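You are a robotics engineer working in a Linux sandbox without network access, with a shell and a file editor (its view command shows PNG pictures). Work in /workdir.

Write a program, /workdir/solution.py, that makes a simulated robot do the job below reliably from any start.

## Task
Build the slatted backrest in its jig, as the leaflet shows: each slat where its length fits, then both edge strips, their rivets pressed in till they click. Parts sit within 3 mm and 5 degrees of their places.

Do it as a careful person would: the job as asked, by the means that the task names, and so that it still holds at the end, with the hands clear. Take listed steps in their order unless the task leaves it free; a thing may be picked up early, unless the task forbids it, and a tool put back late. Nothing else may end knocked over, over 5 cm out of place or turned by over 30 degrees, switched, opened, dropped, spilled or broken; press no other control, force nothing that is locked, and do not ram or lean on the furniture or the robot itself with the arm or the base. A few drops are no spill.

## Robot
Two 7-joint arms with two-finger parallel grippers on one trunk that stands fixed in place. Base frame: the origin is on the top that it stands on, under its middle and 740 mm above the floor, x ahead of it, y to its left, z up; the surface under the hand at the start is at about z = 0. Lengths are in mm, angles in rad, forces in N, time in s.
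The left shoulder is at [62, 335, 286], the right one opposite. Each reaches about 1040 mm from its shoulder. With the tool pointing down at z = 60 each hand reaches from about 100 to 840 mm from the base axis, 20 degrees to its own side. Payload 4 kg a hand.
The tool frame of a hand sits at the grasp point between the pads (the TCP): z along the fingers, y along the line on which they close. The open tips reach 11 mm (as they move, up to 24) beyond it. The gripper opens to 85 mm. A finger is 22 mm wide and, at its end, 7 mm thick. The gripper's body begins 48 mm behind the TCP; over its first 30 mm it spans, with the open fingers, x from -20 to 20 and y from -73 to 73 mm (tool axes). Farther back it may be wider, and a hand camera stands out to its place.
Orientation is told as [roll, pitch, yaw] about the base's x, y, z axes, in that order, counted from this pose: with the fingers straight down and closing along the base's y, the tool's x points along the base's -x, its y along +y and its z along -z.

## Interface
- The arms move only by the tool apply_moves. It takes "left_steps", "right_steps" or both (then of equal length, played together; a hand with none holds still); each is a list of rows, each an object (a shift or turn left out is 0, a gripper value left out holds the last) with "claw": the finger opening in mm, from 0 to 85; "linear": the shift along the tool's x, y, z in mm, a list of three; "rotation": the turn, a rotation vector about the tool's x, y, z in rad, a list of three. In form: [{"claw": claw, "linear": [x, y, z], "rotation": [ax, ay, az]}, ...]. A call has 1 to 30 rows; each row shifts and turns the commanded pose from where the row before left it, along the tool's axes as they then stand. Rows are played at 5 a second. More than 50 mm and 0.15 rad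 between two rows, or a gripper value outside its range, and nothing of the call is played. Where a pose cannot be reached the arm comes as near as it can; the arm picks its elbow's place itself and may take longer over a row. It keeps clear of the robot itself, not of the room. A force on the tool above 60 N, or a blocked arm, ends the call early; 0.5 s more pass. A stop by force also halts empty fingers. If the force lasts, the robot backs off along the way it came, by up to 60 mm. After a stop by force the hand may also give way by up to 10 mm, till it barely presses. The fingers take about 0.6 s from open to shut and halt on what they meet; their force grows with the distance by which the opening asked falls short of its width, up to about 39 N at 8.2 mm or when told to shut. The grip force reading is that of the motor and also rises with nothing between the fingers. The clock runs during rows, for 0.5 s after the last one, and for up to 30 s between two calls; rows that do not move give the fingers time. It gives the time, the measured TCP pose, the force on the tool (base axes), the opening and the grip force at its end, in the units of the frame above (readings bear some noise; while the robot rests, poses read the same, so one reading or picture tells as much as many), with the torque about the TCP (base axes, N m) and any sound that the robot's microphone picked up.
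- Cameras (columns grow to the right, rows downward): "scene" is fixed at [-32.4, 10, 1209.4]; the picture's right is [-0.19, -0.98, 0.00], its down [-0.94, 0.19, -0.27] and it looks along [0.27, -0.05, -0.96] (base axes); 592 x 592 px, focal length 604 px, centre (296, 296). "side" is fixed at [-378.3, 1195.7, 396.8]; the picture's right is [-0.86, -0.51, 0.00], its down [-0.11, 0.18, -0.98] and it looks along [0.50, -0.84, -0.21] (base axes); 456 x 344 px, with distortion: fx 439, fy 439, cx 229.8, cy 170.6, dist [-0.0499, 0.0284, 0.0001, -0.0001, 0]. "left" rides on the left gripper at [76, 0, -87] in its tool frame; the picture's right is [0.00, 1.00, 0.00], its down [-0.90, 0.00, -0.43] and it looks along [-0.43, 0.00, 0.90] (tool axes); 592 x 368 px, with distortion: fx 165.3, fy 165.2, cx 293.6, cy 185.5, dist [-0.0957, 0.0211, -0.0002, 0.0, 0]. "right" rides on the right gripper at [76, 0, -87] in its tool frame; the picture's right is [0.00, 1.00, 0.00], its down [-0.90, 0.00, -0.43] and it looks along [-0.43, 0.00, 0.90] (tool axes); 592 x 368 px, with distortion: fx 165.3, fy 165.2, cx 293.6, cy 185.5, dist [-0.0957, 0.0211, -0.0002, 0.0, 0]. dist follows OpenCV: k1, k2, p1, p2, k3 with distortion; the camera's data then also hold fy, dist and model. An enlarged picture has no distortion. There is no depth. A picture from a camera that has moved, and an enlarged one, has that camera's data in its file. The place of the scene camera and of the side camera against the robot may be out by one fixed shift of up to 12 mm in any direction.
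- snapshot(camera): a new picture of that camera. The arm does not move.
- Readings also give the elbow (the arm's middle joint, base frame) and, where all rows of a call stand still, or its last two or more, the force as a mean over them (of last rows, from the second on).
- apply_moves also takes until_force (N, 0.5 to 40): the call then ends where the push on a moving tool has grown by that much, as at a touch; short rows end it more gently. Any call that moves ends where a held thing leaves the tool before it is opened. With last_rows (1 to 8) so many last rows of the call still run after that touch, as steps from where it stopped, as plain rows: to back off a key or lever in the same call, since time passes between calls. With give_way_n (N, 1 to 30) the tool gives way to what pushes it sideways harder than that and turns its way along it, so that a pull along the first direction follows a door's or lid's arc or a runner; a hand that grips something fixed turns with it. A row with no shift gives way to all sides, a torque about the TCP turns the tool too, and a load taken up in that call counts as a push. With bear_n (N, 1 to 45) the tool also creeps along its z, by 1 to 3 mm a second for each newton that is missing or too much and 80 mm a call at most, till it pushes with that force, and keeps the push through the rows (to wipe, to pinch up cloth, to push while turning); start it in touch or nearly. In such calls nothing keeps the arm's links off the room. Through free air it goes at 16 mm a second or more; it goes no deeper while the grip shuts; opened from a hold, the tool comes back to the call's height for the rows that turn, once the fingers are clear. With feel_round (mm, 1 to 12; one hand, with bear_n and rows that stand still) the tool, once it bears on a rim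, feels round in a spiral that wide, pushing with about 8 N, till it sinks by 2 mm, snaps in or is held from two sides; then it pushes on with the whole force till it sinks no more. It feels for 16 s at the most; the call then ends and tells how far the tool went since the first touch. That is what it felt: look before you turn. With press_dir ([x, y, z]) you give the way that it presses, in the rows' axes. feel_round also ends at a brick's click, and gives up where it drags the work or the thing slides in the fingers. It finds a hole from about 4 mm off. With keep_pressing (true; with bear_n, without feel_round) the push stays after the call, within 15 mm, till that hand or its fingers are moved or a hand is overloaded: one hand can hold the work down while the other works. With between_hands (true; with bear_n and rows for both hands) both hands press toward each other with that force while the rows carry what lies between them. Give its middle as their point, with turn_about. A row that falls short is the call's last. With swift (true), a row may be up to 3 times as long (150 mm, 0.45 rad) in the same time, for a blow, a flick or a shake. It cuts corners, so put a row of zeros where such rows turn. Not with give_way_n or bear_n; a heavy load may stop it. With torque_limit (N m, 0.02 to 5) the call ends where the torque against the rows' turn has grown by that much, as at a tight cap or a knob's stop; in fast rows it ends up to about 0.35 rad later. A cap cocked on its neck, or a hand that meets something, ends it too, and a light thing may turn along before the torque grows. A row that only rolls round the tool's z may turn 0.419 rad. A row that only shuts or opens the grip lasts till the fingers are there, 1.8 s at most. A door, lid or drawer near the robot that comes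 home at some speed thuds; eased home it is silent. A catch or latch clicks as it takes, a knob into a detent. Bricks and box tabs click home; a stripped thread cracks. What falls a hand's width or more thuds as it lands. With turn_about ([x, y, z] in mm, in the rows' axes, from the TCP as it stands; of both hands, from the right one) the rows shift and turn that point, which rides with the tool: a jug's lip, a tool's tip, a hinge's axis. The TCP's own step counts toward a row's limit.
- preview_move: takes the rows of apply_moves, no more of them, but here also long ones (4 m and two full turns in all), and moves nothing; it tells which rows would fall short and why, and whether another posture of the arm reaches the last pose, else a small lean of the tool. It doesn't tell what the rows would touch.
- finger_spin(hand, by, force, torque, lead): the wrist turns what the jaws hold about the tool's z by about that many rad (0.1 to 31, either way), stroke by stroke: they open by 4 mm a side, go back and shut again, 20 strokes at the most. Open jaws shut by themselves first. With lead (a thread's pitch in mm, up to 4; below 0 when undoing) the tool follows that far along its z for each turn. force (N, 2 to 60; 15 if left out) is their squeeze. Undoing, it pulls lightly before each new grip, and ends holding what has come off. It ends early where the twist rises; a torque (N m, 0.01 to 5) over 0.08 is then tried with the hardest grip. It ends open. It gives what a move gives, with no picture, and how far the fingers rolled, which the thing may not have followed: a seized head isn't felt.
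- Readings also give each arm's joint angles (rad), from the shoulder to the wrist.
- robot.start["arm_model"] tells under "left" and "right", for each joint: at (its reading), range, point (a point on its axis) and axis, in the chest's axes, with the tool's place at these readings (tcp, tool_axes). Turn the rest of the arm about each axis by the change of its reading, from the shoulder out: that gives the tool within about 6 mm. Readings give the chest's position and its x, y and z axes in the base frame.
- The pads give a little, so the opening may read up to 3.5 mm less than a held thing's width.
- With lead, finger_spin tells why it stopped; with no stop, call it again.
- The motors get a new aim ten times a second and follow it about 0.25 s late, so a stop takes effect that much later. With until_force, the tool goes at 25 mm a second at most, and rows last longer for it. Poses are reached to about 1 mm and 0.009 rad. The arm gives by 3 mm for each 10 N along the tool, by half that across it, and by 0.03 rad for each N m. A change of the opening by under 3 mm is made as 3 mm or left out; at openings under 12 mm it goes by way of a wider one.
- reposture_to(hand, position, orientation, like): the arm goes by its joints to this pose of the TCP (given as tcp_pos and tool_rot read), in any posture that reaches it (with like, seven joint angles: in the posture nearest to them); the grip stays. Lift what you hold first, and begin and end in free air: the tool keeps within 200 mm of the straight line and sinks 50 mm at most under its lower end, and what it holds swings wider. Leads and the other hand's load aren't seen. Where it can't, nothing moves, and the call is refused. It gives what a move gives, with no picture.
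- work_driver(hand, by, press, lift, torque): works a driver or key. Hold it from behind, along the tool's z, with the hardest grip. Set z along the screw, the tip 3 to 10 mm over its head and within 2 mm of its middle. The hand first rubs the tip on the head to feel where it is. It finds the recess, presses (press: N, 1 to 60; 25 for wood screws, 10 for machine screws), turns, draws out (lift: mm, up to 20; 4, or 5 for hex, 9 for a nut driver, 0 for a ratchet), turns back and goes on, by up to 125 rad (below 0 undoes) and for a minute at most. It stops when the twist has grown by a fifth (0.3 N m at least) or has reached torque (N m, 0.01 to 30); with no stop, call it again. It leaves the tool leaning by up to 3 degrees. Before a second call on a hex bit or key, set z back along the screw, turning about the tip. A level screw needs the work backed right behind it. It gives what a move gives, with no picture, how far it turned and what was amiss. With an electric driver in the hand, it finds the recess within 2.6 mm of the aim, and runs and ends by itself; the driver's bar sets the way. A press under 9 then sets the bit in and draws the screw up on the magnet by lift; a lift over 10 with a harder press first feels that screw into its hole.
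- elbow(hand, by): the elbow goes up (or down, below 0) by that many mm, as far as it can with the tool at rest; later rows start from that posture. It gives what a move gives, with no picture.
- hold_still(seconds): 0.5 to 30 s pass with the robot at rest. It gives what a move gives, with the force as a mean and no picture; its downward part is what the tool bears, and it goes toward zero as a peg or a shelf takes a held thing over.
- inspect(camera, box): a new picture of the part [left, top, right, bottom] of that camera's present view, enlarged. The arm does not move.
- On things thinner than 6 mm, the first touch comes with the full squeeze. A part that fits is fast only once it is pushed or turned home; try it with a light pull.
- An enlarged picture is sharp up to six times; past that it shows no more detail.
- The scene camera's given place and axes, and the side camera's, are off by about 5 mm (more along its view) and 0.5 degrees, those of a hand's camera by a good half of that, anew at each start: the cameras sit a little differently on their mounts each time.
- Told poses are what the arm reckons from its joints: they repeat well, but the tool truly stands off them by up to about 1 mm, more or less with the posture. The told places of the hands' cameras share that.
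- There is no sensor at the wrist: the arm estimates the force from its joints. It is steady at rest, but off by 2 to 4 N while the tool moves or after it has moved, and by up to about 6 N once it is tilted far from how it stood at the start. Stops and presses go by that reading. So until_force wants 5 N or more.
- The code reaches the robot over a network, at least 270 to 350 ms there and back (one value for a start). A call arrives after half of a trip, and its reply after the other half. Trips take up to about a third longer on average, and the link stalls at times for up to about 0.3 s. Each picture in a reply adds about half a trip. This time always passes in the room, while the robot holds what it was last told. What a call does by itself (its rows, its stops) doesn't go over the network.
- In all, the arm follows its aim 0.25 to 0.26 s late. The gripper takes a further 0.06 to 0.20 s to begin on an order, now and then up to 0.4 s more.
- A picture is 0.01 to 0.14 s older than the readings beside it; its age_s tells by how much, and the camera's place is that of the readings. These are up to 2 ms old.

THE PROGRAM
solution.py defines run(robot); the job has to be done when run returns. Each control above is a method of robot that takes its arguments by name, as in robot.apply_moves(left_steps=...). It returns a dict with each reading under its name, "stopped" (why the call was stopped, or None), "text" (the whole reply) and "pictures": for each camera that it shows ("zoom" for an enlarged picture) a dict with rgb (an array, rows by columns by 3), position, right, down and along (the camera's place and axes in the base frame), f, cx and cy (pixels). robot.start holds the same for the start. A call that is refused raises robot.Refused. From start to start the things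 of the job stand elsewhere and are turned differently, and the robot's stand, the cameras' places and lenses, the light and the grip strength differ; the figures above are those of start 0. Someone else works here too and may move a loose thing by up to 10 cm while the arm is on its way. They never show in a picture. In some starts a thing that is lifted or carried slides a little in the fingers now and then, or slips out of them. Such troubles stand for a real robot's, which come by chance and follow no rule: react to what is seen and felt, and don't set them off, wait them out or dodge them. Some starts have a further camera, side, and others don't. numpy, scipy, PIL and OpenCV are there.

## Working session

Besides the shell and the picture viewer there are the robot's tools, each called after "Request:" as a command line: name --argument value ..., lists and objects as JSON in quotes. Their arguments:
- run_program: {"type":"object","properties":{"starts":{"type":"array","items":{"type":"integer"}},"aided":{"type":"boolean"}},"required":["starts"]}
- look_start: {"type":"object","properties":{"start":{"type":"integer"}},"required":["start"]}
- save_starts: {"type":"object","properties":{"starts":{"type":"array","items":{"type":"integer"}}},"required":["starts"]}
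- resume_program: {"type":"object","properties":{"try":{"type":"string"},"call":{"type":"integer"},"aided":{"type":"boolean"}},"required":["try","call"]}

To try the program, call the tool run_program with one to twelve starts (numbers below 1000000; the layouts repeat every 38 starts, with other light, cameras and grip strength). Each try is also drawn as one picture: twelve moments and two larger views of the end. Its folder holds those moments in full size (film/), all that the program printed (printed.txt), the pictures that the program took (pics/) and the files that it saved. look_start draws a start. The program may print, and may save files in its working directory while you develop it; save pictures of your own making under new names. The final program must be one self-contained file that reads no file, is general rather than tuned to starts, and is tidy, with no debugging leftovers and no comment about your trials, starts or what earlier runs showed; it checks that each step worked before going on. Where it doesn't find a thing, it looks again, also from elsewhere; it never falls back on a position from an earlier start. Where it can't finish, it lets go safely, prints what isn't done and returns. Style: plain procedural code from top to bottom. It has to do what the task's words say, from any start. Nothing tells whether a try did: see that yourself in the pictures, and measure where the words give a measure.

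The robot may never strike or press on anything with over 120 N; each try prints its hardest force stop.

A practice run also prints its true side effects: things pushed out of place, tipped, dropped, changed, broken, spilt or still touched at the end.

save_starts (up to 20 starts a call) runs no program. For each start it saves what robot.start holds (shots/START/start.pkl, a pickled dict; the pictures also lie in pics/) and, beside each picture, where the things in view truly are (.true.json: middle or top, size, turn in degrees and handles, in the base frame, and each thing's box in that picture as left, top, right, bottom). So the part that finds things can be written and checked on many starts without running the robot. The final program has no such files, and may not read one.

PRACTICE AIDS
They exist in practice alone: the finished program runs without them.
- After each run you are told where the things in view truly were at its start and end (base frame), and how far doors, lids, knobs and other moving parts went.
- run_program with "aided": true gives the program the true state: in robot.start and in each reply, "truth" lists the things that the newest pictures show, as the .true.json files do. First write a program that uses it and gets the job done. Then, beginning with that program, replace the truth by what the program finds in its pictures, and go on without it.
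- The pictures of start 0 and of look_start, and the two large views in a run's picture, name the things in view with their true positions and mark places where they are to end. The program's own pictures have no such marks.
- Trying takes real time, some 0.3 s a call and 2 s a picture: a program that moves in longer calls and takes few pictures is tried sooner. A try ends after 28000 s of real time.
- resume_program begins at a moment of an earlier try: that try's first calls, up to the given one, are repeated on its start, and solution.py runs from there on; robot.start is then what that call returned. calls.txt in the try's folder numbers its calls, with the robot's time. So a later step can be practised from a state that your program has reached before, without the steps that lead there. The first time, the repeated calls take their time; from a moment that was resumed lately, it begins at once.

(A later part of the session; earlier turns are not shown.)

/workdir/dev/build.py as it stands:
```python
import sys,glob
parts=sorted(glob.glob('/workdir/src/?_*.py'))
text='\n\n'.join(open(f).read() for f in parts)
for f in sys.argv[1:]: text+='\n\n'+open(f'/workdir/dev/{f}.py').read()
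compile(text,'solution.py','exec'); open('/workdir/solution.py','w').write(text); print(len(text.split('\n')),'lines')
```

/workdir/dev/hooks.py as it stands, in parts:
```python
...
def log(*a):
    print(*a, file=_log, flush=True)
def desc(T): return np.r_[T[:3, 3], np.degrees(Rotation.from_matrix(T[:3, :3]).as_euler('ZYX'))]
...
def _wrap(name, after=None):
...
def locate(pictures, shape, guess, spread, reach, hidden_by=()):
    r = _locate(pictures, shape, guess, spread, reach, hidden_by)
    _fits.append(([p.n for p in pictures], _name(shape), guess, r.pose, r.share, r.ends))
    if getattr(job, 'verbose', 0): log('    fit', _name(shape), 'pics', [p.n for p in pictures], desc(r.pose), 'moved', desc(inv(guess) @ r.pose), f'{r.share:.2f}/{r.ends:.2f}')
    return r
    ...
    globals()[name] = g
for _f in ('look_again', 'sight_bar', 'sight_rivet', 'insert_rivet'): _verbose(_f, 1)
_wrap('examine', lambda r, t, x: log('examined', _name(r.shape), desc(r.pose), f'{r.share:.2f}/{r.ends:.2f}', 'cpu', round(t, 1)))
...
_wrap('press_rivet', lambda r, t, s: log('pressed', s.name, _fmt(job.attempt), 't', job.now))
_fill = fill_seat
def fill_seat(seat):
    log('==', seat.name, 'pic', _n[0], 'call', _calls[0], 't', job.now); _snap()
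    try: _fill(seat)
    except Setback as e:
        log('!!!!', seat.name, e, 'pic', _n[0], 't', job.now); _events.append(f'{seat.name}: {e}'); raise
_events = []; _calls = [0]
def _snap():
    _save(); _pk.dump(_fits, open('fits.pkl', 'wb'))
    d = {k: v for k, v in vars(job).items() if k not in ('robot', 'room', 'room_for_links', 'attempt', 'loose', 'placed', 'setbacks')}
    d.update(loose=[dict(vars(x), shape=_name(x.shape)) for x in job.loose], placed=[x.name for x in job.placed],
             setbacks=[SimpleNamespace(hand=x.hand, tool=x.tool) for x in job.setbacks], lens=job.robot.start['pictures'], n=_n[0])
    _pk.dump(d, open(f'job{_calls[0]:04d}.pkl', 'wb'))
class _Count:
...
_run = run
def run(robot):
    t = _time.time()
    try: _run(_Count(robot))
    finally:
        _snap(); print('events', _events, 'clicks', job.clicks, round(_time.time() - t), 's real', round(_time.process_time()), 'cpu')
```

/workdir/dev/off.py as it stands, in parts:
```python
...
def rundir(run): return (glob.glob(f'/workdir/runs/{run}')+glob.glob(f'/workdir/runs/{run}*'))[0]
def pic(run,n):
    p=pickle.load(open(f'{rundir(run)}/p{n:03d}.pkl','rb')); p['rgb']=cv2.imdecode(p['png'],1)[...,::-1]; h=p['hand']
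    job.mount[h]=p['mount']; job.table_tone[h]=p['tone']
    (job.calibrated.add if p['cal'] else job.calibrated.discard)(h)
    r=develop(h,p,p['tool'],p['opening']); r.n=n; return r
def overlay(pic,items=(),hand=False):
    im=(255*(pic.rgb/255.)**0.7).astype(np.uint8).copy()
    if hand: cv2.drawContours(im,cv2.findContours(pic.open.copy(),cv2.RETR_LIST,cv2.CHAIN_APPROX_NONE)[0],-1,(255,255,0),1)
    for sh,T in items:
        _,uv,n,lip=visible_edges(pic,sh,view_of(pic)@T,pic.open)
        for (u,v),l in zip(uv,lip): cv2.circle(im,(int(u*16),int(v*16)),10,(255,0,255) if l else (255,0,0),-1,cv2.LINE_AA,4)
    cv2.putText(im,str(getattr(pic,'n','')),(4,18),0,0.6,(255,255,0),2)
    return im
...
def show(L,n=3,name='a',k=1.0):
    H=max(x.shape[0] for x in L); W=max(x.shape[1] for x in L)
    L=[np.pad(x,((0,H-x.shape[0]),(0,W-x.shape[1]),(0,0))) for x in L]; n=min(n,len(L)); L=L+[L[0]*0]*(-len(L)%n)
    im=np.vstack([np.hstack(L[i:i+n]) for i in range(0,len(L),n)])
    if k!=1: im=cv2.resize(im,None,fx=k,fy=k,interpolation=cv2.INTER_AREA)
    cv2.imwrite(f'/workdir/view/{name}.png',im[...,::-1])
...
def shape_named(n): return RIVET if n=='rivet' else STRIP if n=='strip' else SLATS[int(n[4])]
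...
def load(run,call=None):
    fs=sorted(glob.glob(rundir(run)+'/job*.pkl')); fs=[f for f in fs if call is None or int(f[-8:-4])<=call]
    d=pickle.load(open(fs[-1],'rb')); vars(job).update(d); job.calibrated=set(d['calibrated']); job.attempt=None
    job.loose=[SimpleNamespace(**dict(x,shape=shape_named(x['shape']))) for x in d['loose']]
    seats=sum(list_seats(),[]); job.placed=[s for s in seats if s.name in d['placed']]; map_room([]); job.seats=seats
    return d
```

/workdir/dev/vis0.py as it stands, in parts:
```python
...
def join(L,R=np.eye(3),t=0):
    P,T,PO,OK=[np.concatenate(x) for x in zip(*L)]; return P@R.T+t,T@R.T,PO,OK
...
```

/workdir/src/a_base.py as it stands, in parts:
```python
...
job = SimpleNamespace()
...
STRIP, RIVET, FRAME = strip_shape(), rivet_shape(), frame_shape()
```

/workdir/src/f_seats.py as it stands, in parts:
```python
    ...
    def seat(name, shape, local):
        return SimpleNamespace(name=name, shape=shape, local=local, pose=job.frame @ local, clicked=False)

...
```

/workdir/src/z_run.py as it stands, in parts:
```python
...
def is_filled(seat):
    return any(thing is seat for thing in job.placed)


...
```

View /workdir/view/a.png

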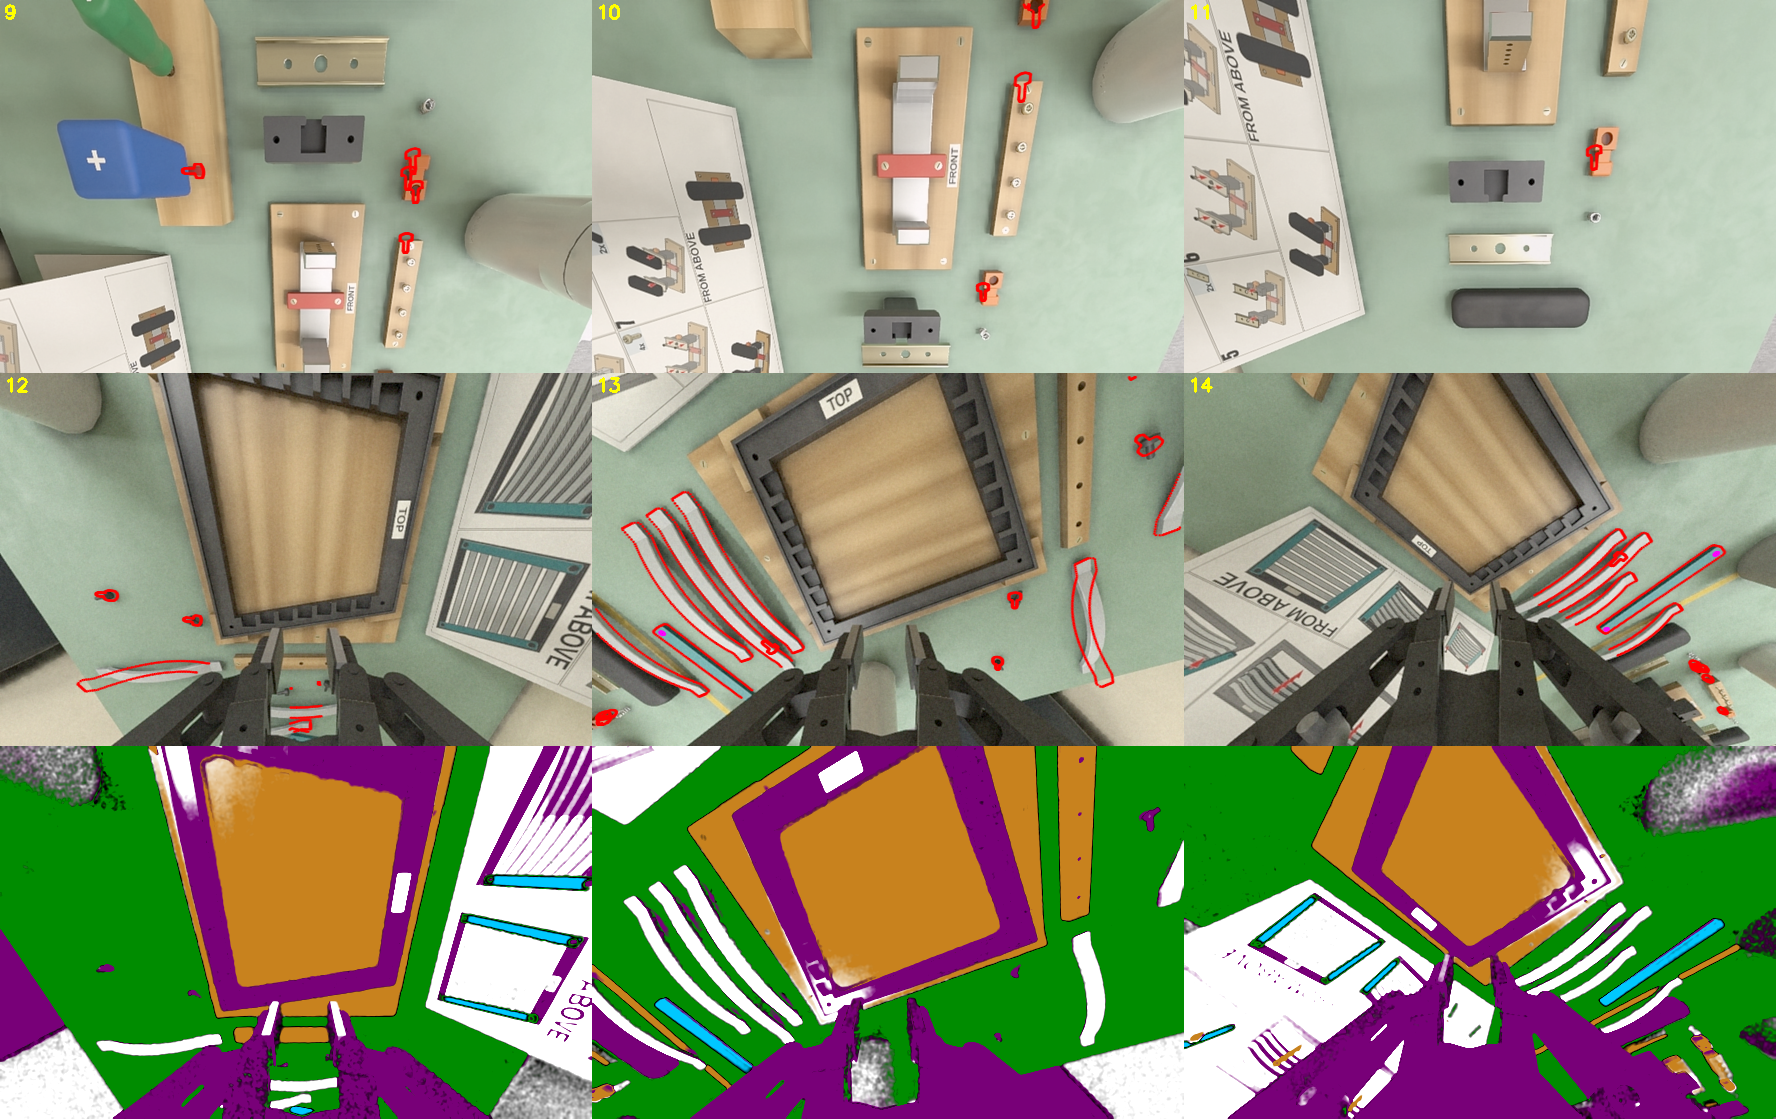

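```bash
cd /workdir && python - <<'EOF'
t=open('dev/hooks.py').read()
t=t.replace("""    log('==', seat.name,""","""    if sum(e.startswith(seat.name) for e in _events) >= 7 or _calls[0] > 1300: raise _Abort()
    log('==', seat.name,""")
t=t.replace("_events = []; _calls = [0]","_events = []; _calls = [0]\nclass _Abort(Exception): pass")
t=t.replace("""    try: _run(_Count(robot))
""","""    try: _run(_Count(robot))
    except _Abort: print('ABORTED')
""")
t=t.replace("print('events', _events,","print('events', '; '.join(e.replace('the part ', '').replace(' out of the fingers', '')[:40] for e in _events),")
t=t.replace("_fill = fill_seat","""_wrap('review', lambda r, t, s: log('reviewed', [x.name for x in s if not is_filled(x)]))
_wrap('sight_frame', lambda r, t, *a: log('   frame', desc(r), round(t, 1)))
_press = press_rivet
def press_rivet(seat):
    log('== press', seat.name, 'pic', _n[0], 'call', _calls[0], 't', job.now); _snap()
    try: _press(seat)
    except Setback as e:
        log('!!!!', seat.name, e); _events.append(f'press {seat.name}: {e}')
        if sum(e.startswith('press') for e in _events) > 5: raise _Abort()
        raise
_fill = fill_seat""")
t=t.replace("if getattr(job, 'verbose', 0): log(","if getattr(job, 'verbose', 0) and shape is not FRAME: log(")
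t=t.replace("for _f in ('look_again', 'sight_bar',","for _f in ('review', 'look_again', 'sight_bar',")
open('dev/hooks.py','w').write(t)
EOF
python dev/build.py hooks
```

```text
1912 lines
```

Request:
run_program --starts '[0,1,2,9,13,14,16,27]'

```text
start 0: the program ran to its end; ended at 462 s after 218 calls; force stops 0; side effects: none; picture: runs/022_start0/film.png
truly, at the start (base frame, mm): back slat middle [370.0, 209.0, 14.0], turned 0.0 degrees; back slat middle [363.0, 254.0, 14.0], turned -3.0 degrees; back slat middle [362.0, 321.0, 14.0], turned 2.0 degrees; back slat middle [356.0, 360.0, 14.0], turned 0.0 degrees; back slat middle [356.0, -290.0, 14.0], turned 0.0 degrees; back slat middle [339.0, -340.0, 14.0], turned -3.0 degrees; back slat middle [331.0, -401.0, 14.0], turned 0.0 degrees; edge strip middle [419.0, 425.0, 4.0], turned -78.0 degrees; edge strip middle [423.0, -502.0, 4.0], turned 121.0 degrees; push rivet middle [161.0, -254.0, 8.0], turned 143.0 degrees; push rivet middle [261.0, -265.0, 6.0], turned 45.0 degrees; push rivet middle [313.0, -213.0, 6.0], turned -47.0 degrees; push rivet middle [217.0, -235.0, 6.0], turned 130.0 degrees; leaflet middle [668.0, 67.0, 133.0], turned -90.0 degrees; backrest frame middle [361.0, -15.0, 19.0], turned -90.0 degrees
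truly, at the end (base frame, mm): back slat middle [370.0, 209.0, 14.0], turned 0.0 degrees; back slat middle [363.0, 254.0, 14.0], turned -3.0 degrees; back slat middle [417.0, -15.0, 30.0], turned 90.0 degrees; back slat middle [356.0, 360.0, 14.0], turned 0.0 degrees; back slat middle [445.0, -15.0, 30.0], turned 90.0 degrees; back slat middle [339.0, -340.0, 14.0], turned -3.0 degrees; back slat middle [131.0, -98.0, 10.0], turned -121.0 degrees; edge strip middle [419.0, 425.0, 4.0], turned -78.0 degrees; edge strip middle [423.0, -502.0, 4.0], turned 121.0 degrees; push rivet middle [161.0, -254.0, 8.0], turned 143.0 degrees; push rivet middle [261.0, -265.0, 6.0], turned 44.0 degrees; push rivet middle [313.0, -213.0, 6.0], turned -47.0 degrees; push rivet middle [217.0, -235.0, 6.0], turned 130.0 degrees; backrest frame middle [361.0, -15.0, 19.0], turned -90.0 degrees; cross screwdriver middle [500.0, 627.0, 101.0], turned -90.0 degrees; electric cross screwdriver middle [500.0, 712.0, 159.0], turned -90.0 degrees
ABORTED
events slat 3: slipped; slat 3: no hand gets a grip on the part; slat 3: does not lie where it was seen; slat 3: does not lie where it was seen; slat 3: does not lie where it was seen; slat 3: does not lie where it was seen; slat 3: does not lie where it was seen clicks 0 439 s real 51 cpu

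start 1: the program ran to its end; ended at 1396 s after 813 calls; force stops 0; side effects: none; picture: runs/022_start1/film.png
truly, at the start (base frame, mm): back slat middle [344.0, 120.0, 14.0], turned -6.0 degrees; back slat middle [399.0, 171.0, 14.0], turned 0.0 degrees; back slat middle [341.0, 214.0, 14.0], turned 0.0 degrees; back slat middle [353.0, 264.0, 14.0], turned -2.0 degrees; back slat middle [361.0, -663.0, 14.0], turned 9.0 degrees; back slat middle [239.0, -406.0, 14.0], turned -10.0 degrees; back slat middle [318.0, -490.0, 14.0], turned -7.0 degrees; edge strip middle [377.0, 340.0, 4.0], turned 101.0 degrees; edge strip middle [376.0, -561.0, 4.0], turned -90.0 degrees; push rivet middle [412.0, -364.0, 8.0], turned -93.0 degrees; push rivet middle [149.0, -136.0, 8.0], turned -129.0 degrees; push rivet middle [146.0, -230.0, 8.0], turned 151.0 degrees; push rivet middle [185.0, -313.0, 8.0], turned -148.0 degrees; leaflet middle [655.0, -111.0, 133.0], turned -90.0 degrees; backrest frame middle [361.0, -115.0, 19.0], turned -90.0 degrees
truly, at the end (base frame, mm): back slat middle [362.0, -116.0, 30.0], turned -90.0 degrees; back slat middle [278.0, -116.0, 30.0], turned -90.0 degrees; back slat middle [418.0, -116.0, 30.0], turned 90.0 degrees; back slat middle [334.0, -116.0, 30.0], turned -90.0 degrees; back slat middle [446.0, -116.0, 30.0], turned 90.0 degrees; back slat middle [306.0, -116.0, 30.0], turned -90.0 degrees; back slat middle [390.0, -115.0, 30.0], turned -90.0 degrees; edge strip middle [362.0, 10.0, 28.0], turned 80.0 degrees; edge strip middle [362.0, -241.0, 28.0], turned 100.0 degrees; push rivet middle [473.0, -221.0, 28.0], turned 90.0 degrees; push rivet middle [251.0, -259.0, 28.0], turned 54.0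 degrees; push rivet middle [250.0, 28.0, 28.0], turned 79.0 degrees; push rivet middle [472.0, -9.0, 28.0], turned -62.0 degrees; backrest frame middle [362.0, -115.0, 19.0], turned -90.0 degrees; arm pad middle [326.0, 420.0, 14.0], turned -90.0 degrees; leaflet middle [655.0, -111.0, 133.0], turned -90.0 degrees
truly, parts that move: way bar (green end pushed in: it drives in; red: o slides from -5 (shut) to 5 (open) mm: 5 at the start, 5 to 5 on the way, 5 at the end
The backrest is built.
events strip 2: does not lie where it was seen; strip 2: does not lie in its seat; rivet 1: no free route; rivet 1: the rivet does not stand in its; rivet 2: no free route; rivet 2: no free route; rivet 2: no free route; rivet 2: the rivet does not stand in its clicks 4 1900 s real 98 cpu

start 2: the program ran to its end; ended at 621 s after 369 calls; force stops 0; side effects: none; picture: runs/022_start2/film.png
truly, at the start (base frame, mm): back slat middle [384.0, 206.0, 14.0], turned 0.0 degrees; back slat middle [328.0, 256.0, 14.0], turned 1.0 degrees; back slat middle [280.0, 300.0, 14.0], turned -1.0 degrees; back slat middle [354.0, 364.0, 14.0], turned 4.0 degrees; back slat middle [388.0, -292.0, 14.0], turned -180.0 degrees; back slat middle [356.0, -340.0, 14.0], turned 0.0 degrees; back slat middle [404.0, -400.0, 14.0], turned 171.0 degrees; edge strip middle [353.0, 435.0, 4.0], turned -81.0 degrees; edge strip middle [439.0, -534.0, 4.0], turned 107.0 degrees; push rivet middle [169.0, -21.0, 8.0], turned -151.0 degrees; push rivet middle [127.0, -82.0, 8.0], turned -115.0 degrees; push rivet middle [156.0, -203.0, 8.0], turned -114.0 degrees; push rivet middle [313.0, -214.0, 6.0], turned -91.0 degrees; backrest frame middle [361.0, -15.0, 19.0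], turned -90.0 degrees; leaflet middle [648.0, -20.0, 133.0], turned -96.0 degrees
truly, at the end (base frame, mm): back slat middle [362.0, -15.0, 30.0], turned -90.0 degrees; back slat middle [278.0, -15.0, 30.0], turned 90.0 degrees; back slat middle [418.0, -14.0, 30.0], turned -90.0 degrees; back slat middle [334.0, -15.0, 30.0], turned 90.0 degrees; back slat middle [446.0, -15.0, 30.0], turned -90.0 degrees; back slat middle [306.0, -15.0, 30.0], turned 90.0 degrees; back slat middle [390.0, -15.0, 30.0], turned 90.0 degrees; edge strip middle [353.0, 435.0, 4.0], turned -81.0 degrees; edge strip middle [362.0, -139.0, 28.0], turned 100.0 degrees; push rivet middle [169.0, -21.0, 8.0], turned -151.0 degrees; push rivet middle [127.0, -82.0, 8.0], turned -115.0 degrees; push rivet middle [156.0, -203.0, 8.0], turned -114.0 degrees; push rivet middle [313.0, -214.0, 6.0], turned -91.0 degrees; backrest frame middle [362.0, -15.0, 19.0], turned -90.0 degrees; arm pad middle [326.0, 520.0, 14.0], turned -90.0 degrees; cross screwdriver middle [500.0, 628.0, 101.0], turned -90.0 degrees
ABORTED
events slat 4: does not lie where it was seen; strip 2: does not lie where it was seen; strip 2: does not lie where it was seen; strip 2: does not lie where it was seen; strip 2: does not lie where it was seen; strip 2: does not lie where it was seen; strip 2: does not lie where it was seen; strip 2: does not lie where it was seen clicks 0 593 s real 39 cpu

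start 9: the program ran to its end; ended at 1253 s after 711 calls; force stops 0; side effects: none; picture: runs/022_start9/film.png
truly, at the start (base frame, mm): back slat middle [173.0, 197.0, 14.0], turned 1.0 degrees; back slat middle [372.0, 262.0, 14.0], turned 5.0 degrees; back slat middle [409.0, 327.0, 14.0], turned 3.0 degrees; back slat middle [363.0, 372.0, 14.0], turned 0.0 degrees; back slat middle [356.0, -290.0, 14.0], turned 0.0 degrees; back slat middle [402.0, -337.0, 14.0], turned 0.0 degrees; back slat middle [398.0, -386.0, 14.0], turned -3.0 degrees; edge strip middle [395.0, 421.0, 4.0], turned -89.0 degrees; edge strip middle [338.0, -475.0, 4.0], turned -90.0 degrees; push rivet middle [318.0, -527.0, 8.0], turned -107.0 degrees; push rivet middle [351.0, -268.0, 8.0], turned -107.0 degrees; push rivet middle [282.0, -204.0, 10.0], turned -92.0 degrees; push rivet middle [516.0, -248.0, 8.0], turned -100.0 degrees; leaflet middle [664.0, -81.0, 133.0], turned -91.0 degrees; backrest frame middle [361.0, -15.0, 19.0], turned -90.0 degrees
truly, at the end (base frame, mm): back slat middle [362.0, -15.0, 30.0], turned 90.0 degrees; back slat middle [278.0, -15.0, 30.0], turned -90.0 degrees; back slat middle [418.0, -15.0, 30.0], turned 90.0 degrees; back slat middle [334.0, -15.0, 30.0], turned 90.0 degrees; back slat middle [446.0, -15.0, 30.0], turned -90.0 degrees; back slat middle [306.0, -15.0, 30.0], turned -90.0 degrees; back slat middle [390.0, -15.0, 30.0], turned -90.0 degrees; edge strip middle [362.0, 109.0, 28.0], turned -100.0 degrees; edge strip middle [361.0, -141.0, 28.0], turned -80.0 degrees; push rivet middle [318.0, -527.0, 8.0], turned -107.0 degrees; push rivet middle [377.0, 229.0, 8.0], turned 168.0 degrees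; push rivet middle [445.0, 221.0, 8.0], turned -6.0 degrees; push rivet middle [473.0, -122.0, 30.0], turned 83.0 degrees; backrest frame middle [362.0, -15.0, 19.0], turned -90.0 degrees; arm pad middle [326.0, 520.0, 14.0], turned -90.0 degrees; pad plate middle [356.0, 605.0, 6.0], turned -90.0 degrees
The backrest is not finished (rivet 2: no free route). Not done: rivet 1, rivet 2, rivet 3, rivet 4.
events strip 2: does not lie in its seat; rivet 2: no free route clicks 0 1288 s real 85 cpu

start 13: the program ran to its end; ended at 1459 s after 833 calls; force stops 0; side effects: none; picture: runs/022_start13/film.png
truly, at the start (base frame, mm): back slat middle [291.0, 116.0, 14.0], turned 4.0 degrees; back slat middle [356.0, 160.0, 14.0], turned 0.0 degrees; back slat middle [348.0, 208.0, 14.0], turned -3.0 degrees; back slat middle [406.0, 256.0, 14.0], turned 2.0 degrees; back slat middle [289.0, -400.0, 14.0], turned 177.0 degrees; back slat middle [384.0, -447.0, 14.0], turned -2.0 degrees; back slat middle [309.0, -496.0, 14.0], turned 3.0 degrees; edge strip middle [300.0, 327.0, 4.0], turned -93.0 degrees; edge strip middle [341.0, -540.0, 4.0], turned -90.0 degrees; push rivet middle [194.0, -235.0, 12.0], turned 179.0 degrees; push rivet middle [315.0, -653.0, 8.0], turned 146.0 degrees; push rivet middle [305.0, -580.0, 8.0], turned -15.0 degrees; push rivet middle [449.0, -392.0, 8.0], turned -91.0 degrees; leaflet middle [664.0, -75.0, 133.0], turned -88.0 degrees; backrest frame middle [361.0, -115.0, 19.0], turned -90.0 degrees
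truly, at the end (base frame, mm): back slat middle [362.0, -116.0, 30.0], turned -90.0 degrees; back slat middle [278.0, -116.0, 30.0], turned -90.0 degrees; back slat middle [418.0, -116.0, 30.0], turned -90.0 degrees; back slat middle [334.0, -116.0, 30.0], turned -90.0 degrees; back slat middle [446.0, -116.0, 30.0], turned 90.0 degrees; back slat middle [306.0, -116.0, 30.0], turned -90.0 degrees; back slat middle [390.0, -115.0, 30.0], turned 90.0 degrees; edge strip middle [362.0, 10.0, 28.0], turned 80.0 degrees; edge strip middle [362.0, -241.0, 28.0], turned -80.0 degrees; push rivet middle [251.0, -260.0, 28.0], turned -8.0 degrees; push rivet middle [251.0, 28.0, 28.0], turned -100.0 degrees; push rivet middle [473.0, -10.0, 28.0], turned 64.0 degrees; push rivet middle [473.0, -222.0, 28.0], turned 87.0 degrees; backrest frame middle [362.0, -116.0, 19.0], turned -90.0 degrees; arm pad middle [326.0, 420.0, 14.0], turned -90.0 degrees; leaflet middle [664.0, -75.0, 133.0], turned -88.0 degrees
truly, parts that move: way bar (green end pushed in: it drives in; red: o slides from -5 (shut) to 5 (open) mm: 5 at the start, 5 to 5 on the way, 5 at the end
The backrest is built.
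events strip 2: does not lie where it was seen; rivet 1: the rivet does not stand in its; rivet 3: does not lie where it was seen; rivet 3: does not lie where it was seen; rivet 3: does not lie where it was seen; rivet 3: does not lie where it was seen clicks 4 1834 s real 96 cpu

start 14: the program ran to its end; ended at 469 s after 240 calls; force stops 0; side effects: none; picture: runs/022_start14/film.png
truly, at the start (base frame, mm): back slat middle [246.0, 205.0, 14.0], turned 12.0 degrees; back slat middle [461.0, 271.0, 14.0], turned 0.0 degrees; back slat middle [356.0, 310.0, 14.0], turned 0.0 degrees; back slat middle [369.0, 353.0, 14.0], turned 3.0 degrees; back slat middle [362.0, -290.0, 14.0], turned 0.0 degrees; back slat middle [340.0, -341.0, 14.0], turned -6.0 degrees; back slat middle [356.0, -390.0, 14.0], turned 0.0 degrees; edge strip middle [244.0, 408.0, 4.0], turned -94.0 degrees; edge strip middle [336.0, -434.0, 4.0], turned -91.0 degrees; push rivet middle [401.0, -204.0, 10.0], turned -126.0 degrees; push rivet middle [203.0, -159.0, 10.0], turned -165.0 degrees; push rivet middle [397.0, -489.0, 8.0], turned 43.0 degrees; push rivet middle [128.0, -72.0, 8.0], turned -142.0 degrees; backrest frame middle [361.0, -15.0, 19.0], turned -90.0 degrees; leaflet middle [642.0, -50.0, 133.0], turned -85.0 degrees; arm pad middle [326.0, 520.0, 14.0], turned -90.0 degrees
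truly, at the end (base frame, mm): back slat middle [362.0, -14.0, 30.0], turned 90.0 degrees; back slat middle [461.0, 271.0, 14.0], turned 0.0 degrees; back slat middle [418.0, -15.0, 30.0], turned 90.0 degrees; back slat middle [408.0, 154.0, 23.0], turned 3.0 degrees; back slat middle [446.0, -15.0, 30.0], turned 90.0 degrees; back slat middle [340.0, -341.0, 14.0], turned -6.0 degrees; back slat middle [390.0, -15.0, 30.0], turned 90.0 degrees; edge strip middle [244.0, 408.0, 4.0], turned -94.0 degrees; edge strip middle [336.0, -434.0, 4.0], turned -91.0 degrees; push rivet middle [401.0, -204.0, 10.0], turned -126.0 degrees; push rivet middle [203.0, -159.0, 10.0], turned -165.0 degrees; push rivet middle [397.0, -489.0, 8.0], turned 43.0 degrees; push rivet middle [128.0, -72.0, 8.0], turned -142.0 degrees; cross screwdriver middle [500.0, 627.0, 101.0], turned -90.0 degrees; electric cross screwdriver middle [500.0, 712.0, 159.0], turned -90.0 degrees; way bar (green end pushed in: it drives in; red: o middle [496.0, 712.0, 108.0], slid to 5.0 (shut -5.0, open 5.0)
truly, parts that move: way bar (green end pushed in: it drives in; red: o slides from -5 (shut) to 5 (open) mm: 5 at the start, 5 to 5 on the way, 5 at the end
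ABORTED
events slat 5: does not lie where it was seen; slat 5: slipped; slat 5: it is another slat; slat 5: it is another slat; slat 5: does not lie where it was seen; slat 5: does not lie where it was seen; slat 5: is nowhere to be seen clicks 0 466 s real 36 cpu

start 16: the program ran to its end; ended at 1343 s after 1000 calls; force stops 0; side effects: none; picture: runs/022_start16/film.png
truly, at the start (base frame, mm): back slat middle [367.0, 208.0, 14.0], turned 1.0 degrees; back slat middle [356.0, 260.0, 14.0], turned 0.0 degrees; back slat middle [286.0, 307.0, 14.0], turned 1.0 degrees; back slat middle [126.0, 78.0, 14.0], turned -99.0 degrees; back slat middle [370.0, -289.0, 14.0], turned 3.0 degrees; back slat middle [371.0, -333.0, 14.0], turned 1.0 degrees; back slat middle [346.0, -380.0, 14.0], turned 0.0 degrees; edge strip middle [279.0, 405.0, 4.0], turned 67.0 degrees; edge strip middle [331.0, -444.0, 4.0], turned -87.0 degrees; push rivet middle [147.0, -170.0, 8.0], turned -154.0 degrees; push rivet middle [93.0, -98.0, 8.0], turned -18.0 degrees; push rivet middle [254.0, -204.0, 10.0], turned -100.0 degrees; push rivet middle [171.0, -397.0, 8.0], turned -133.0 degrees; backrest frame middle [361.0, -15.0, 19.0], turned -90.0 degrees; leaflet middle [641.0, 22.0, 133.0], turned -85.0 degrees
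truly, at the end (base frame, mm): back slat middle [362.0, -16.0, 30.0], turned 90.0 degrees; back slat middle [278.0, -16.0, 30.0], turned -90.0 degrees; back slat middle [418.0, -16.0, 30.0], turned 90.0 degrees; back slat middle [334.0, -16.0, 30.0], turned -90.0 degrees; back slat middle [446.0, -16.0, 30.0], turned 90.0 degrees; back slat middle [306.0, -16.0, 30.0], turned 90.0 degrees; back slat middle [390.0, -16.0, 30.0], turned -90.0 degrees; edge strip middle [328.0, 90.0, 33.0], turned -93.0 degrees; edge strip middle [550.0, -401.0, 4.0], turned 0.0 degrees; push rivet middle [147.0, -170.0, 8.0], turned -155.0 degrees; push rivet middle [93.0, -98.0, 8.0], turned -18.0 degrees; push rivet middle [254.0, -204.0, 10.0], turned -100.0 degrees; push rivet middle [171.0, -397.0, 8.0], turned -133.0 degrees; backrest frame middle [362.0, -16.0, 19.0], turned -90.0 degrees; arm pad middle [326.0, 520.0, 14.0], turned -90.0 degrees; cross screwdriver middle [500.0, 627.0, 101.0], turned -90.0 degrees
ABORTED
events slat 1: does not lie where it was seen; strip 2: does not go into its seat; strip 2: does not go into its seat; strip 2: does not go into its seat; strip 2: does not lie where it was seen; strip 2: no hand gets a grip on the part; strip 2: does not go into its seat; strip 2: does not lie where it was seen clicks 0 1895 s real 120 cpu

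start 27: the program ran to its end; ended at 988 s after 600 calls; force stops 0; side effects: none; picture: runs/022_start27/film.png
truly, at the start (base frame, mm): back slat middle [306.0, -240.0, 14.0], turned 0.0 degrees; back slat middle [291.0, -199.0, 14.0], turned -178.0 degrees; back slat middle [316.0, -147.0, 14.0], turned -2.0 degrees; back slat middle [291.0, 8.0, 14.0], turned 3.0 degrees; back slat middle [44.0, -708.0, 14.0], turned -176.0 degrees; back slat middle [295.0, -803.0, 14.0], turned 1.0 degrees; back slat middle [197.0, -868.0, 14.0], turned 0.0 degrees; edge strip middle [186.0, -69.0, 4.0], turned -81.0 degrees; edge strip middle [391.0, -943.0, 4.0], turned -106.0 degrees; push rivet middle [136.0, -609.0, 8.0], turned -141.0 degrees; push rivet middle [266.0, -765.0, 8.0], turned -61.0 degrees; push rivet middle [8.0, -565.0, 8.0], turned 87.0 degrees; cross screwdriver middle [450.0, 177.0, 101.0], turned -90.0 degrees; electric cross screwdriver middle [450.0, 262.0, 159.0], turned -90.0 degrees; way bar (green end pushed in: it drives in; red: o middle [445.0, 262.0, 108.0], slid to 5.0 (shut -5.0, open 5.0); arm pad middle [276.0, 70.0, 14.0], turned -90.0 degrees
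truly, at the end (base frame, mm): back slat middle [312.0, -465.0, 30.0], turned -90.0 degrees; back slat middle [227.0, -465.0, 30.0], turned 90.0 degrees; back slat middle [368.0, -464.0, 30.0], turned -90.0 degrees; back slat middle [284.0, -464.0, 30.0], turned -90.0 degrees; back slat middle [396.0, -465.0, 30.0], turned -90.0 degrees; back slat middle [256.0, -465.0, 30.0], turned -90.0 degrees; back slat middle [340.0, -465.0, 30.0], turned 90.0 degrees; edge strip middle [312.0, -340.0, 28.0], turned -100.0 degrees; edge strip middle [312.0, -590.0, 28.0], turned 100.0 degrees; push rivet middle [201.0, -609.0, 28.0], turned -179.0 degrees; push rivet middle [423.0, -359.0, 28.0], turned 86.0 degrees; push rivet middle [201.0, -321.0, 28.0], turned 49.0 degrees; backrest frame middle [312.0, -465.0, 19.0], turned -90.0 degrees; arm column middle [316.0, 605.0, 42.0], turned 90.0 degrees; electric cross screwdriver middle [450.0, 262.0, 159.0], turned -90.0 degrees; pad plate middle [306.0, 685.0, 6.0], turned -90.0 degrees
truly, parts that move: way bar (green end pushed in: it drives in; red: o slides from -5 (shut) to 5 (open) mm: 5 at the start, 5 to 5 on the way, 5 at the end
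The backrest is built.
events  clicks 4 1278 s real 56 cpu
```

```bash
cd /workdir; cat > dev/l.sh <<'EOF'
#!/bin/bash
# l.sh RUN FROM_PATTERN N : compact log
awk -v p="$2" '$0 ~ p {f=1} f' /workdir/runs/$1/log.txt | grep -v "${4:-^ look\|changed by as much\|^   frame}" | sed 's/moved \[[^]]*\]//; s/array//g; s/  */ /g' | cut -c1-170 | head -${3:-40}
EOF
chmod +x dev/l.sh; dev/l.sh 022_start0 '== slat 3' 60 '^ look\|changed by\|^   frame\|part [sr][lti][ar][ti][^2]\|part rivet'
```

```text
== slat 3 pic 36 call 91 t 195.3
 misfit [510.88 -16.03] [-386.75 56.55 -16.03 90.02 0. 0. ]
 fit slat2 pics [36, 37] [ 330.43 -400.64 1.36 179.67 -0.29 0.08] 0.99/1.00
 reply 214.4 ['stopped in row 3 (right hand): the held thing left the tool; the commanded pose is now the measured one']
!! take Setback: the part slipped out of the fingers pic 38 t 214.4
!!!! slat 3 the part slipped out of the fingers pic 38 t 214.4
== slat 3 pic 38 call 104 t 214.4
 part slat2 [ 333.48 -424.04 10.3 7.3 0. -90. ] 0.88 0.72
examined slat2 [ 335.27 -422.49 10.3 7. 0. -90. ] 0.85/0.59 cpu 0.9
 misfit [516.46 -6.03] [-408.23 50.97 -6.03 -82.62 0. -90. ]
 fit slat2 pics [42, 43] [ 335.68 -422.72 8.87 7.1 -0.11 -90.9 ] 0.89/0.64
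took slat2 right cost 1.7/1.7 [ 346.7 -397.94 28.32 7. 17.19 180. ] open 19 width 7.6 38.4 t 251.4
 plan right [([ 347., -398., 147., 7., 17., -180.]), ([ 585., -295., 74., 0., 9., -117.])] 0.3
set down right cost 6.1/6.1 [ 585. -295. 34.21 0. 8.59 -116.97] open 0 [ 571.81 -286.37 7.08 -15.3 0.99 -28.26] cpu 1.2 t 274.0
== slat 3 pic 44 call 131 t 274.0
 part slat2 [ 556.06 -194.18 12.65 17.21 -0.06 97.92] 0.8 0.77
 part slat2 [ 571.81 -286.37 7.08 -15.3 0.99 -28.26] 1.0 0.0
examined slat2 [ 556.86 -194.51 10.3 17.46 0. 90. ] 0.87/0.65 cpu 0.5
 misfit [287.29 -6.03] [-178.78 -169.09 -6.03 -72.16 0. 90. ]
 fit slat2 pics [48, 49] [ 557.74 -193.72 7.84 17.68 -0.11 90.45] 0.86/0.50
took slat2 right cost 1.4/1.4 [ 555.39 -219.06 29.16 17.46 0. 180. ] open 19 width 7.6 39.1 t 306.3
 plan right [([ 318., -270., 130., -76., 0., 180.]), ([ 130., -85., 99., -120., -0., 123.]), ([ 130., -85., 74., -120., -0., 123.])] 2.0
set down right cost 5.7/5.7 [ 130. -85. 34.53 -120. -0. 122.7 ] open 0 [ 121.27 -91.3 6.01 -119.78 -0.8 32.53] cpu 2.8 t 327.4
== slat 3 pic 50 call 158 t 327.4
 part slat2 [ 143.27 -105.46 10.3 58.34 0. -90. ] 1.0 0.97
 part slat2 [ 571.81 -286.37 7.08 -15.3 0.99 -28.26] 1.0 0.0
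 part slat2 [ 121.27 -91.3 6.01 -119.78 -0.8 32.53] 1.0 0.0
 plan left [([ 170., 8., 220., -161., 0., -180.]), ([207., -98., 183., 180., 0., 180.])] 0.1
examined slat2 [ 143.16 -105.24 10.3 58.29 0. -90. ] 0.82/0.91 cpu 0.6
 misfit [309.75 -6.03] [-92.26 245.19 -6.03 -31.33 0. -90. ]
!!!! slat 3 no hand gets a grip on the part pic 54 t 349.3
== slat 3 pic 54 call 168 t 349.3
!! examine Setback: the part does not lie where it was seen pic 56 t 356.2
!!!! slat 3 the part does not lie where it was seen pic 56 t 356.2
== slat 3 pic 56 call 172 t 356.2
 part slat2 [ 143.35 -105.57 10.3 58.33 0. -90. ] 1.0 0.98
 part slat2 [ 571.81 -286.37 7.08 -15.3 0.99 -28.26] 1.0 0.0
!! examine Setback: the part does not lie where it was seen pic 60 t 371.4
!!!! slat 3 the part does not lie where it was seen pic 60 t 371.4
== slat 3 pic 60 call 180 t 371.4
 part slat2 [ 143.35 -105.57 10.3 58.33 0. -90. ] 1.0 0.98
 part slat2 [ 140.69 -103.28 10.3 58.33 0. -90. ] 0.55 0.31
!! examine Setback: the part does not lie where it was seen pic 70 t 428.0
!!!! slat 3 the part does not lie where it was seen pic 70 t 428.0
== slat 3 pic 70 call 202 t 428.0
 part slat2 [ 143.5 -105.3 10.3 58.33 0. -90. ] 0.94 0.88
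!! examine Setback: the part does not lie where it was seen pic 74 t 443.7
!!!! slat 3 the part does not lie where it was seen pic 74 t 443.7
== slat 3 pic 74 call 210 t 443.7
 part slat2 [ 143.13 -105.11 10.3 58.37 0. -90. ] 0.95 0.97
!! examine Setback: the part does not lie where it was seen pic 78 t 461.3
!!!! slat 3 the part does not lie where it was seen pic 78 t 461.3
```

```bash
cd /workdir && cat > dev/g.py <<'EOF'
exec(open('/workdir/dev/off.py').read())
# python dev/g.py RUN:pics ... : best logged fit of each shape on the pictures
L=[]
for arg in sys.argv[1:]:
    run,rest=arg.split(':'); F=pickle.load(open(rundir(run)+'/fits.pkl','rb'))
    for a in rest.split(','):
        for n in range(int(a.split('-')[0]),int(a.split('-')[-1])+1):
            best={}
            for ps,name,g,T,sh,e in F:
                k=name[:4]
                if n in ps and (k not in best or sh+0.3*e>=best[k][0]): best[k]=(sh+0.3*e,name,T,sh,e)
            print(run,n,[(b[1],desc(b[2]).round(1).tolist(),round(b[3],2),round(b[4],2)) for b in best.values() if b[1]!='frame'])
            L.append(overlay(pic(run,n),[(FRAME if b[1]=='frame' else shape_named(b[1]),b[2]) for b in best.values()]))
show(L,2 if len(L)<=4 else 3,k=1 if len(L)<=6 else 0.85)
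EOF
dev/l.sh 022_start2 '== strip 2' 22 '^ look\|changed by\|^   frame\|part slat\|part rivet\|misfit'; dev/l.sh 022_start14 '== slat 5' 45 'changed by\|^   frame\|part strip\|part rivet\|misfit\|^ look'
```

```text
== strip 2 pic 106 call 309 t 506.5
 plan left [([464., 453., 322., 9., 0., 180.]), ([464., 453., 62., 9., 0., 180.])] 0.7
 fit strip pics [106, 107] [352.59 434.38 -0.34 8.74 0.14 0.15] 0.78/0.00
!! take Setback: the part does not lie where it was seen pic 108 t 516.8
!!!! strip 2 the part does not lie where it was seen pic 108 t 516.8
== strip 2 pic 108 call 314 t 516.8
 plan left [([470., 420., 90., 4., 0., 180.]), ([299., 382., 313., 45., 0., 180.])] 0.1
 part strip [352.12 434.38 0.3 8.57 0. 0. ] 0.74 1.0
 fit strip pics [110, 111] [352.57 434.54 -0.1 8.56 0.43 0.06] 0.32/0.00
!! take Setback: the part does not lie where it was seen pic 112 t 531.7
!!!! strip 2 the part does not lie where it was seen pic 112 t 531.7
== strip 2 pic 112 call 322 t 531.7
 plan left [([389., 416., 340., -39., 0., 180.]), ([282., 463., 313., -23., 0., 180.])] 0.1
 part strip [352.16 435.27 0.3 8.6 0. 0. ] 0.79 1.0
 plan left [([468., 429., 90., 6., 0., 180.]), ([468., 453., 62., 9., 0., 180.])] 0.1
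 fit strip pics [114, 115] [352.24 433.91 -0.3 8.69 0.14 0.13] 0.80/0.00
!! take Setback: the part does not lie where it was seen pic 116 t 548.0
!!!! strip 2 the part does not lie where it was seen pic 116 t 548.0
== strip 2 pic 116 call 331 t 548.0
 plan left [([466., 437., 90., 6., 0., 180.]), ([298., 382., 313., 45., 0., 180.])] 0.1
 part strip [352.1 434.32 0.3 8.56 0. 0. ] 0.71 1.0
examined strip [353.34 434.88 0.3 8.64 0. 0. ] 0.99/1.00 cpu 0.5
== slat 5 pic 56 call 152 t 280.5
 plan left [([381., 355., 142., 3., 0., 180.]), ([381., 355., 62., 3., 0., 180.])] 0.1
 fit slat4 pics [56, 57] [368.97 354.66 0.32 3.3 0.01 0.11] 0.00/0.00
!! take Setback: the part does not lie where it was seen pic 58 t 287.9
!!!! slat 5 the part does not lie where it was seen pic 58 t 287.9
== slat 5 pic 58 call 157 t 287.9
 part slat4 [410.17 320.1 0.3 3.84 0. 0. ] 0.79 0.98
 part slat6 [461.3 271.36 0.3 0.4 0. 0. ] 0.81 0.96
 part slat5 [ 339.87 -340.74 0.3 174.35 0. 0. ] 0.8 0.96
 plan left [([420., 482., 338., 0., 0., 180.]), ([422., 321., 62., 4., 0., 180.])] 0.2
 fit slat4 pics [60, 61] [410.26 319.12 0.53 3.81 0.1 0.07] 1.00/1.00
took slat4 left cost 0.2/0.2 [422.15 320.9 45.18 3.84 0. 180. ] open 33 width 20.0 42.0 t 311.6
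 plan left [([327., 5., 90., 39., 0., 180.]), ([333., -3., 84., 90., 0., 180.])] 0.1
 reply 317.5 ['stopped (left hand): the held thing left the tool; the commanded pose is now the measured one']
!! travel Setback: the part slipped out of the fingers pic 62 t 317.5
!!!! slat 5 the part slipped out of the fingers pic 62 t 317.5
== slat 5 pic 62 call 172 t 317.5
 part slat6 [459.63 274.91 0.3 0.52 0. 0. ] 0.73 0.76
 part slat5 [ 339.87 -340.74 0.3 174.35 0. 0. ] 0.8 0.96
 part slat5 [399.67 155.41 43.86 3.2 0.83 179.15] 0.69 0.46
examined slat5 [ 401.81 154.14 38.23 3.15 0.2 -179.76] 0.87/0.48 cpu 1.4
!!!! slat 5 it is another slat pic 66 t 337.2
== slat 5 pic 66 call 181 t 337.2
examined slat5 [ 401.64 154.04 38.39 3.17 0.16 -179.75] 0.86/0.41 cpu 1.3
!!!! slat 5 it is another slat pic 68 t 343.2
== slat 5 pic 68 call 185 t 343.2
!! examine Setback: the part does not lie where it was seen pic 70 t 349.3
!!!! slat 5 the part does not lie where it was seen pic 70 t 349.3
== slat 5 pic 70 call 189 t 349.3
 part slat6 [459.63 274.91 0.3 0.52 0. 0. ] 0.73 0.76
 part slat5 [ 339.87 -340.74 0.3 174.35 0. 0. ] 0.8 0.96
 part slat5 [400.85 154.44 41.87 3.15 0.74 179.73] 0.7 0.41
!! examine Setback: the part does not lie where it was seen pic 74 t 361.5
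!!!! slat 5 the part does not lie where it was seen pic 74 t 361.5
== slat 5 pic 74 call 197 t 361.5
 part slat6 [461.13 271.27 0.3 0.46 0. 0. ] 0.75 0.96
 part slat5 [ 339.87 -340.74 0.3 174.35 0. 0. ] 0.8 0.96
 part slat5 [ 339.65 -340.62 0.3 174.34 0. 0. ] 0.78 0.96
 part slat6 [461.78 273.88 0.3 0.34 0. 0. ] 0.96 0.98
 part slat5 [ 339.97 -340.32 0.3 174.33 0. 0. ] 0.85 0.95
 part slat6 [461.57 273.48 0.3 0.32 0. 0. ] 0.97 0.97
 part slat5 [ 339.66 -340.62 0.3 174.35 0. 0. ] 0.78 0.96
!!!! slat 5 the part is nowhere to be seen pic 94 t 468.3
```

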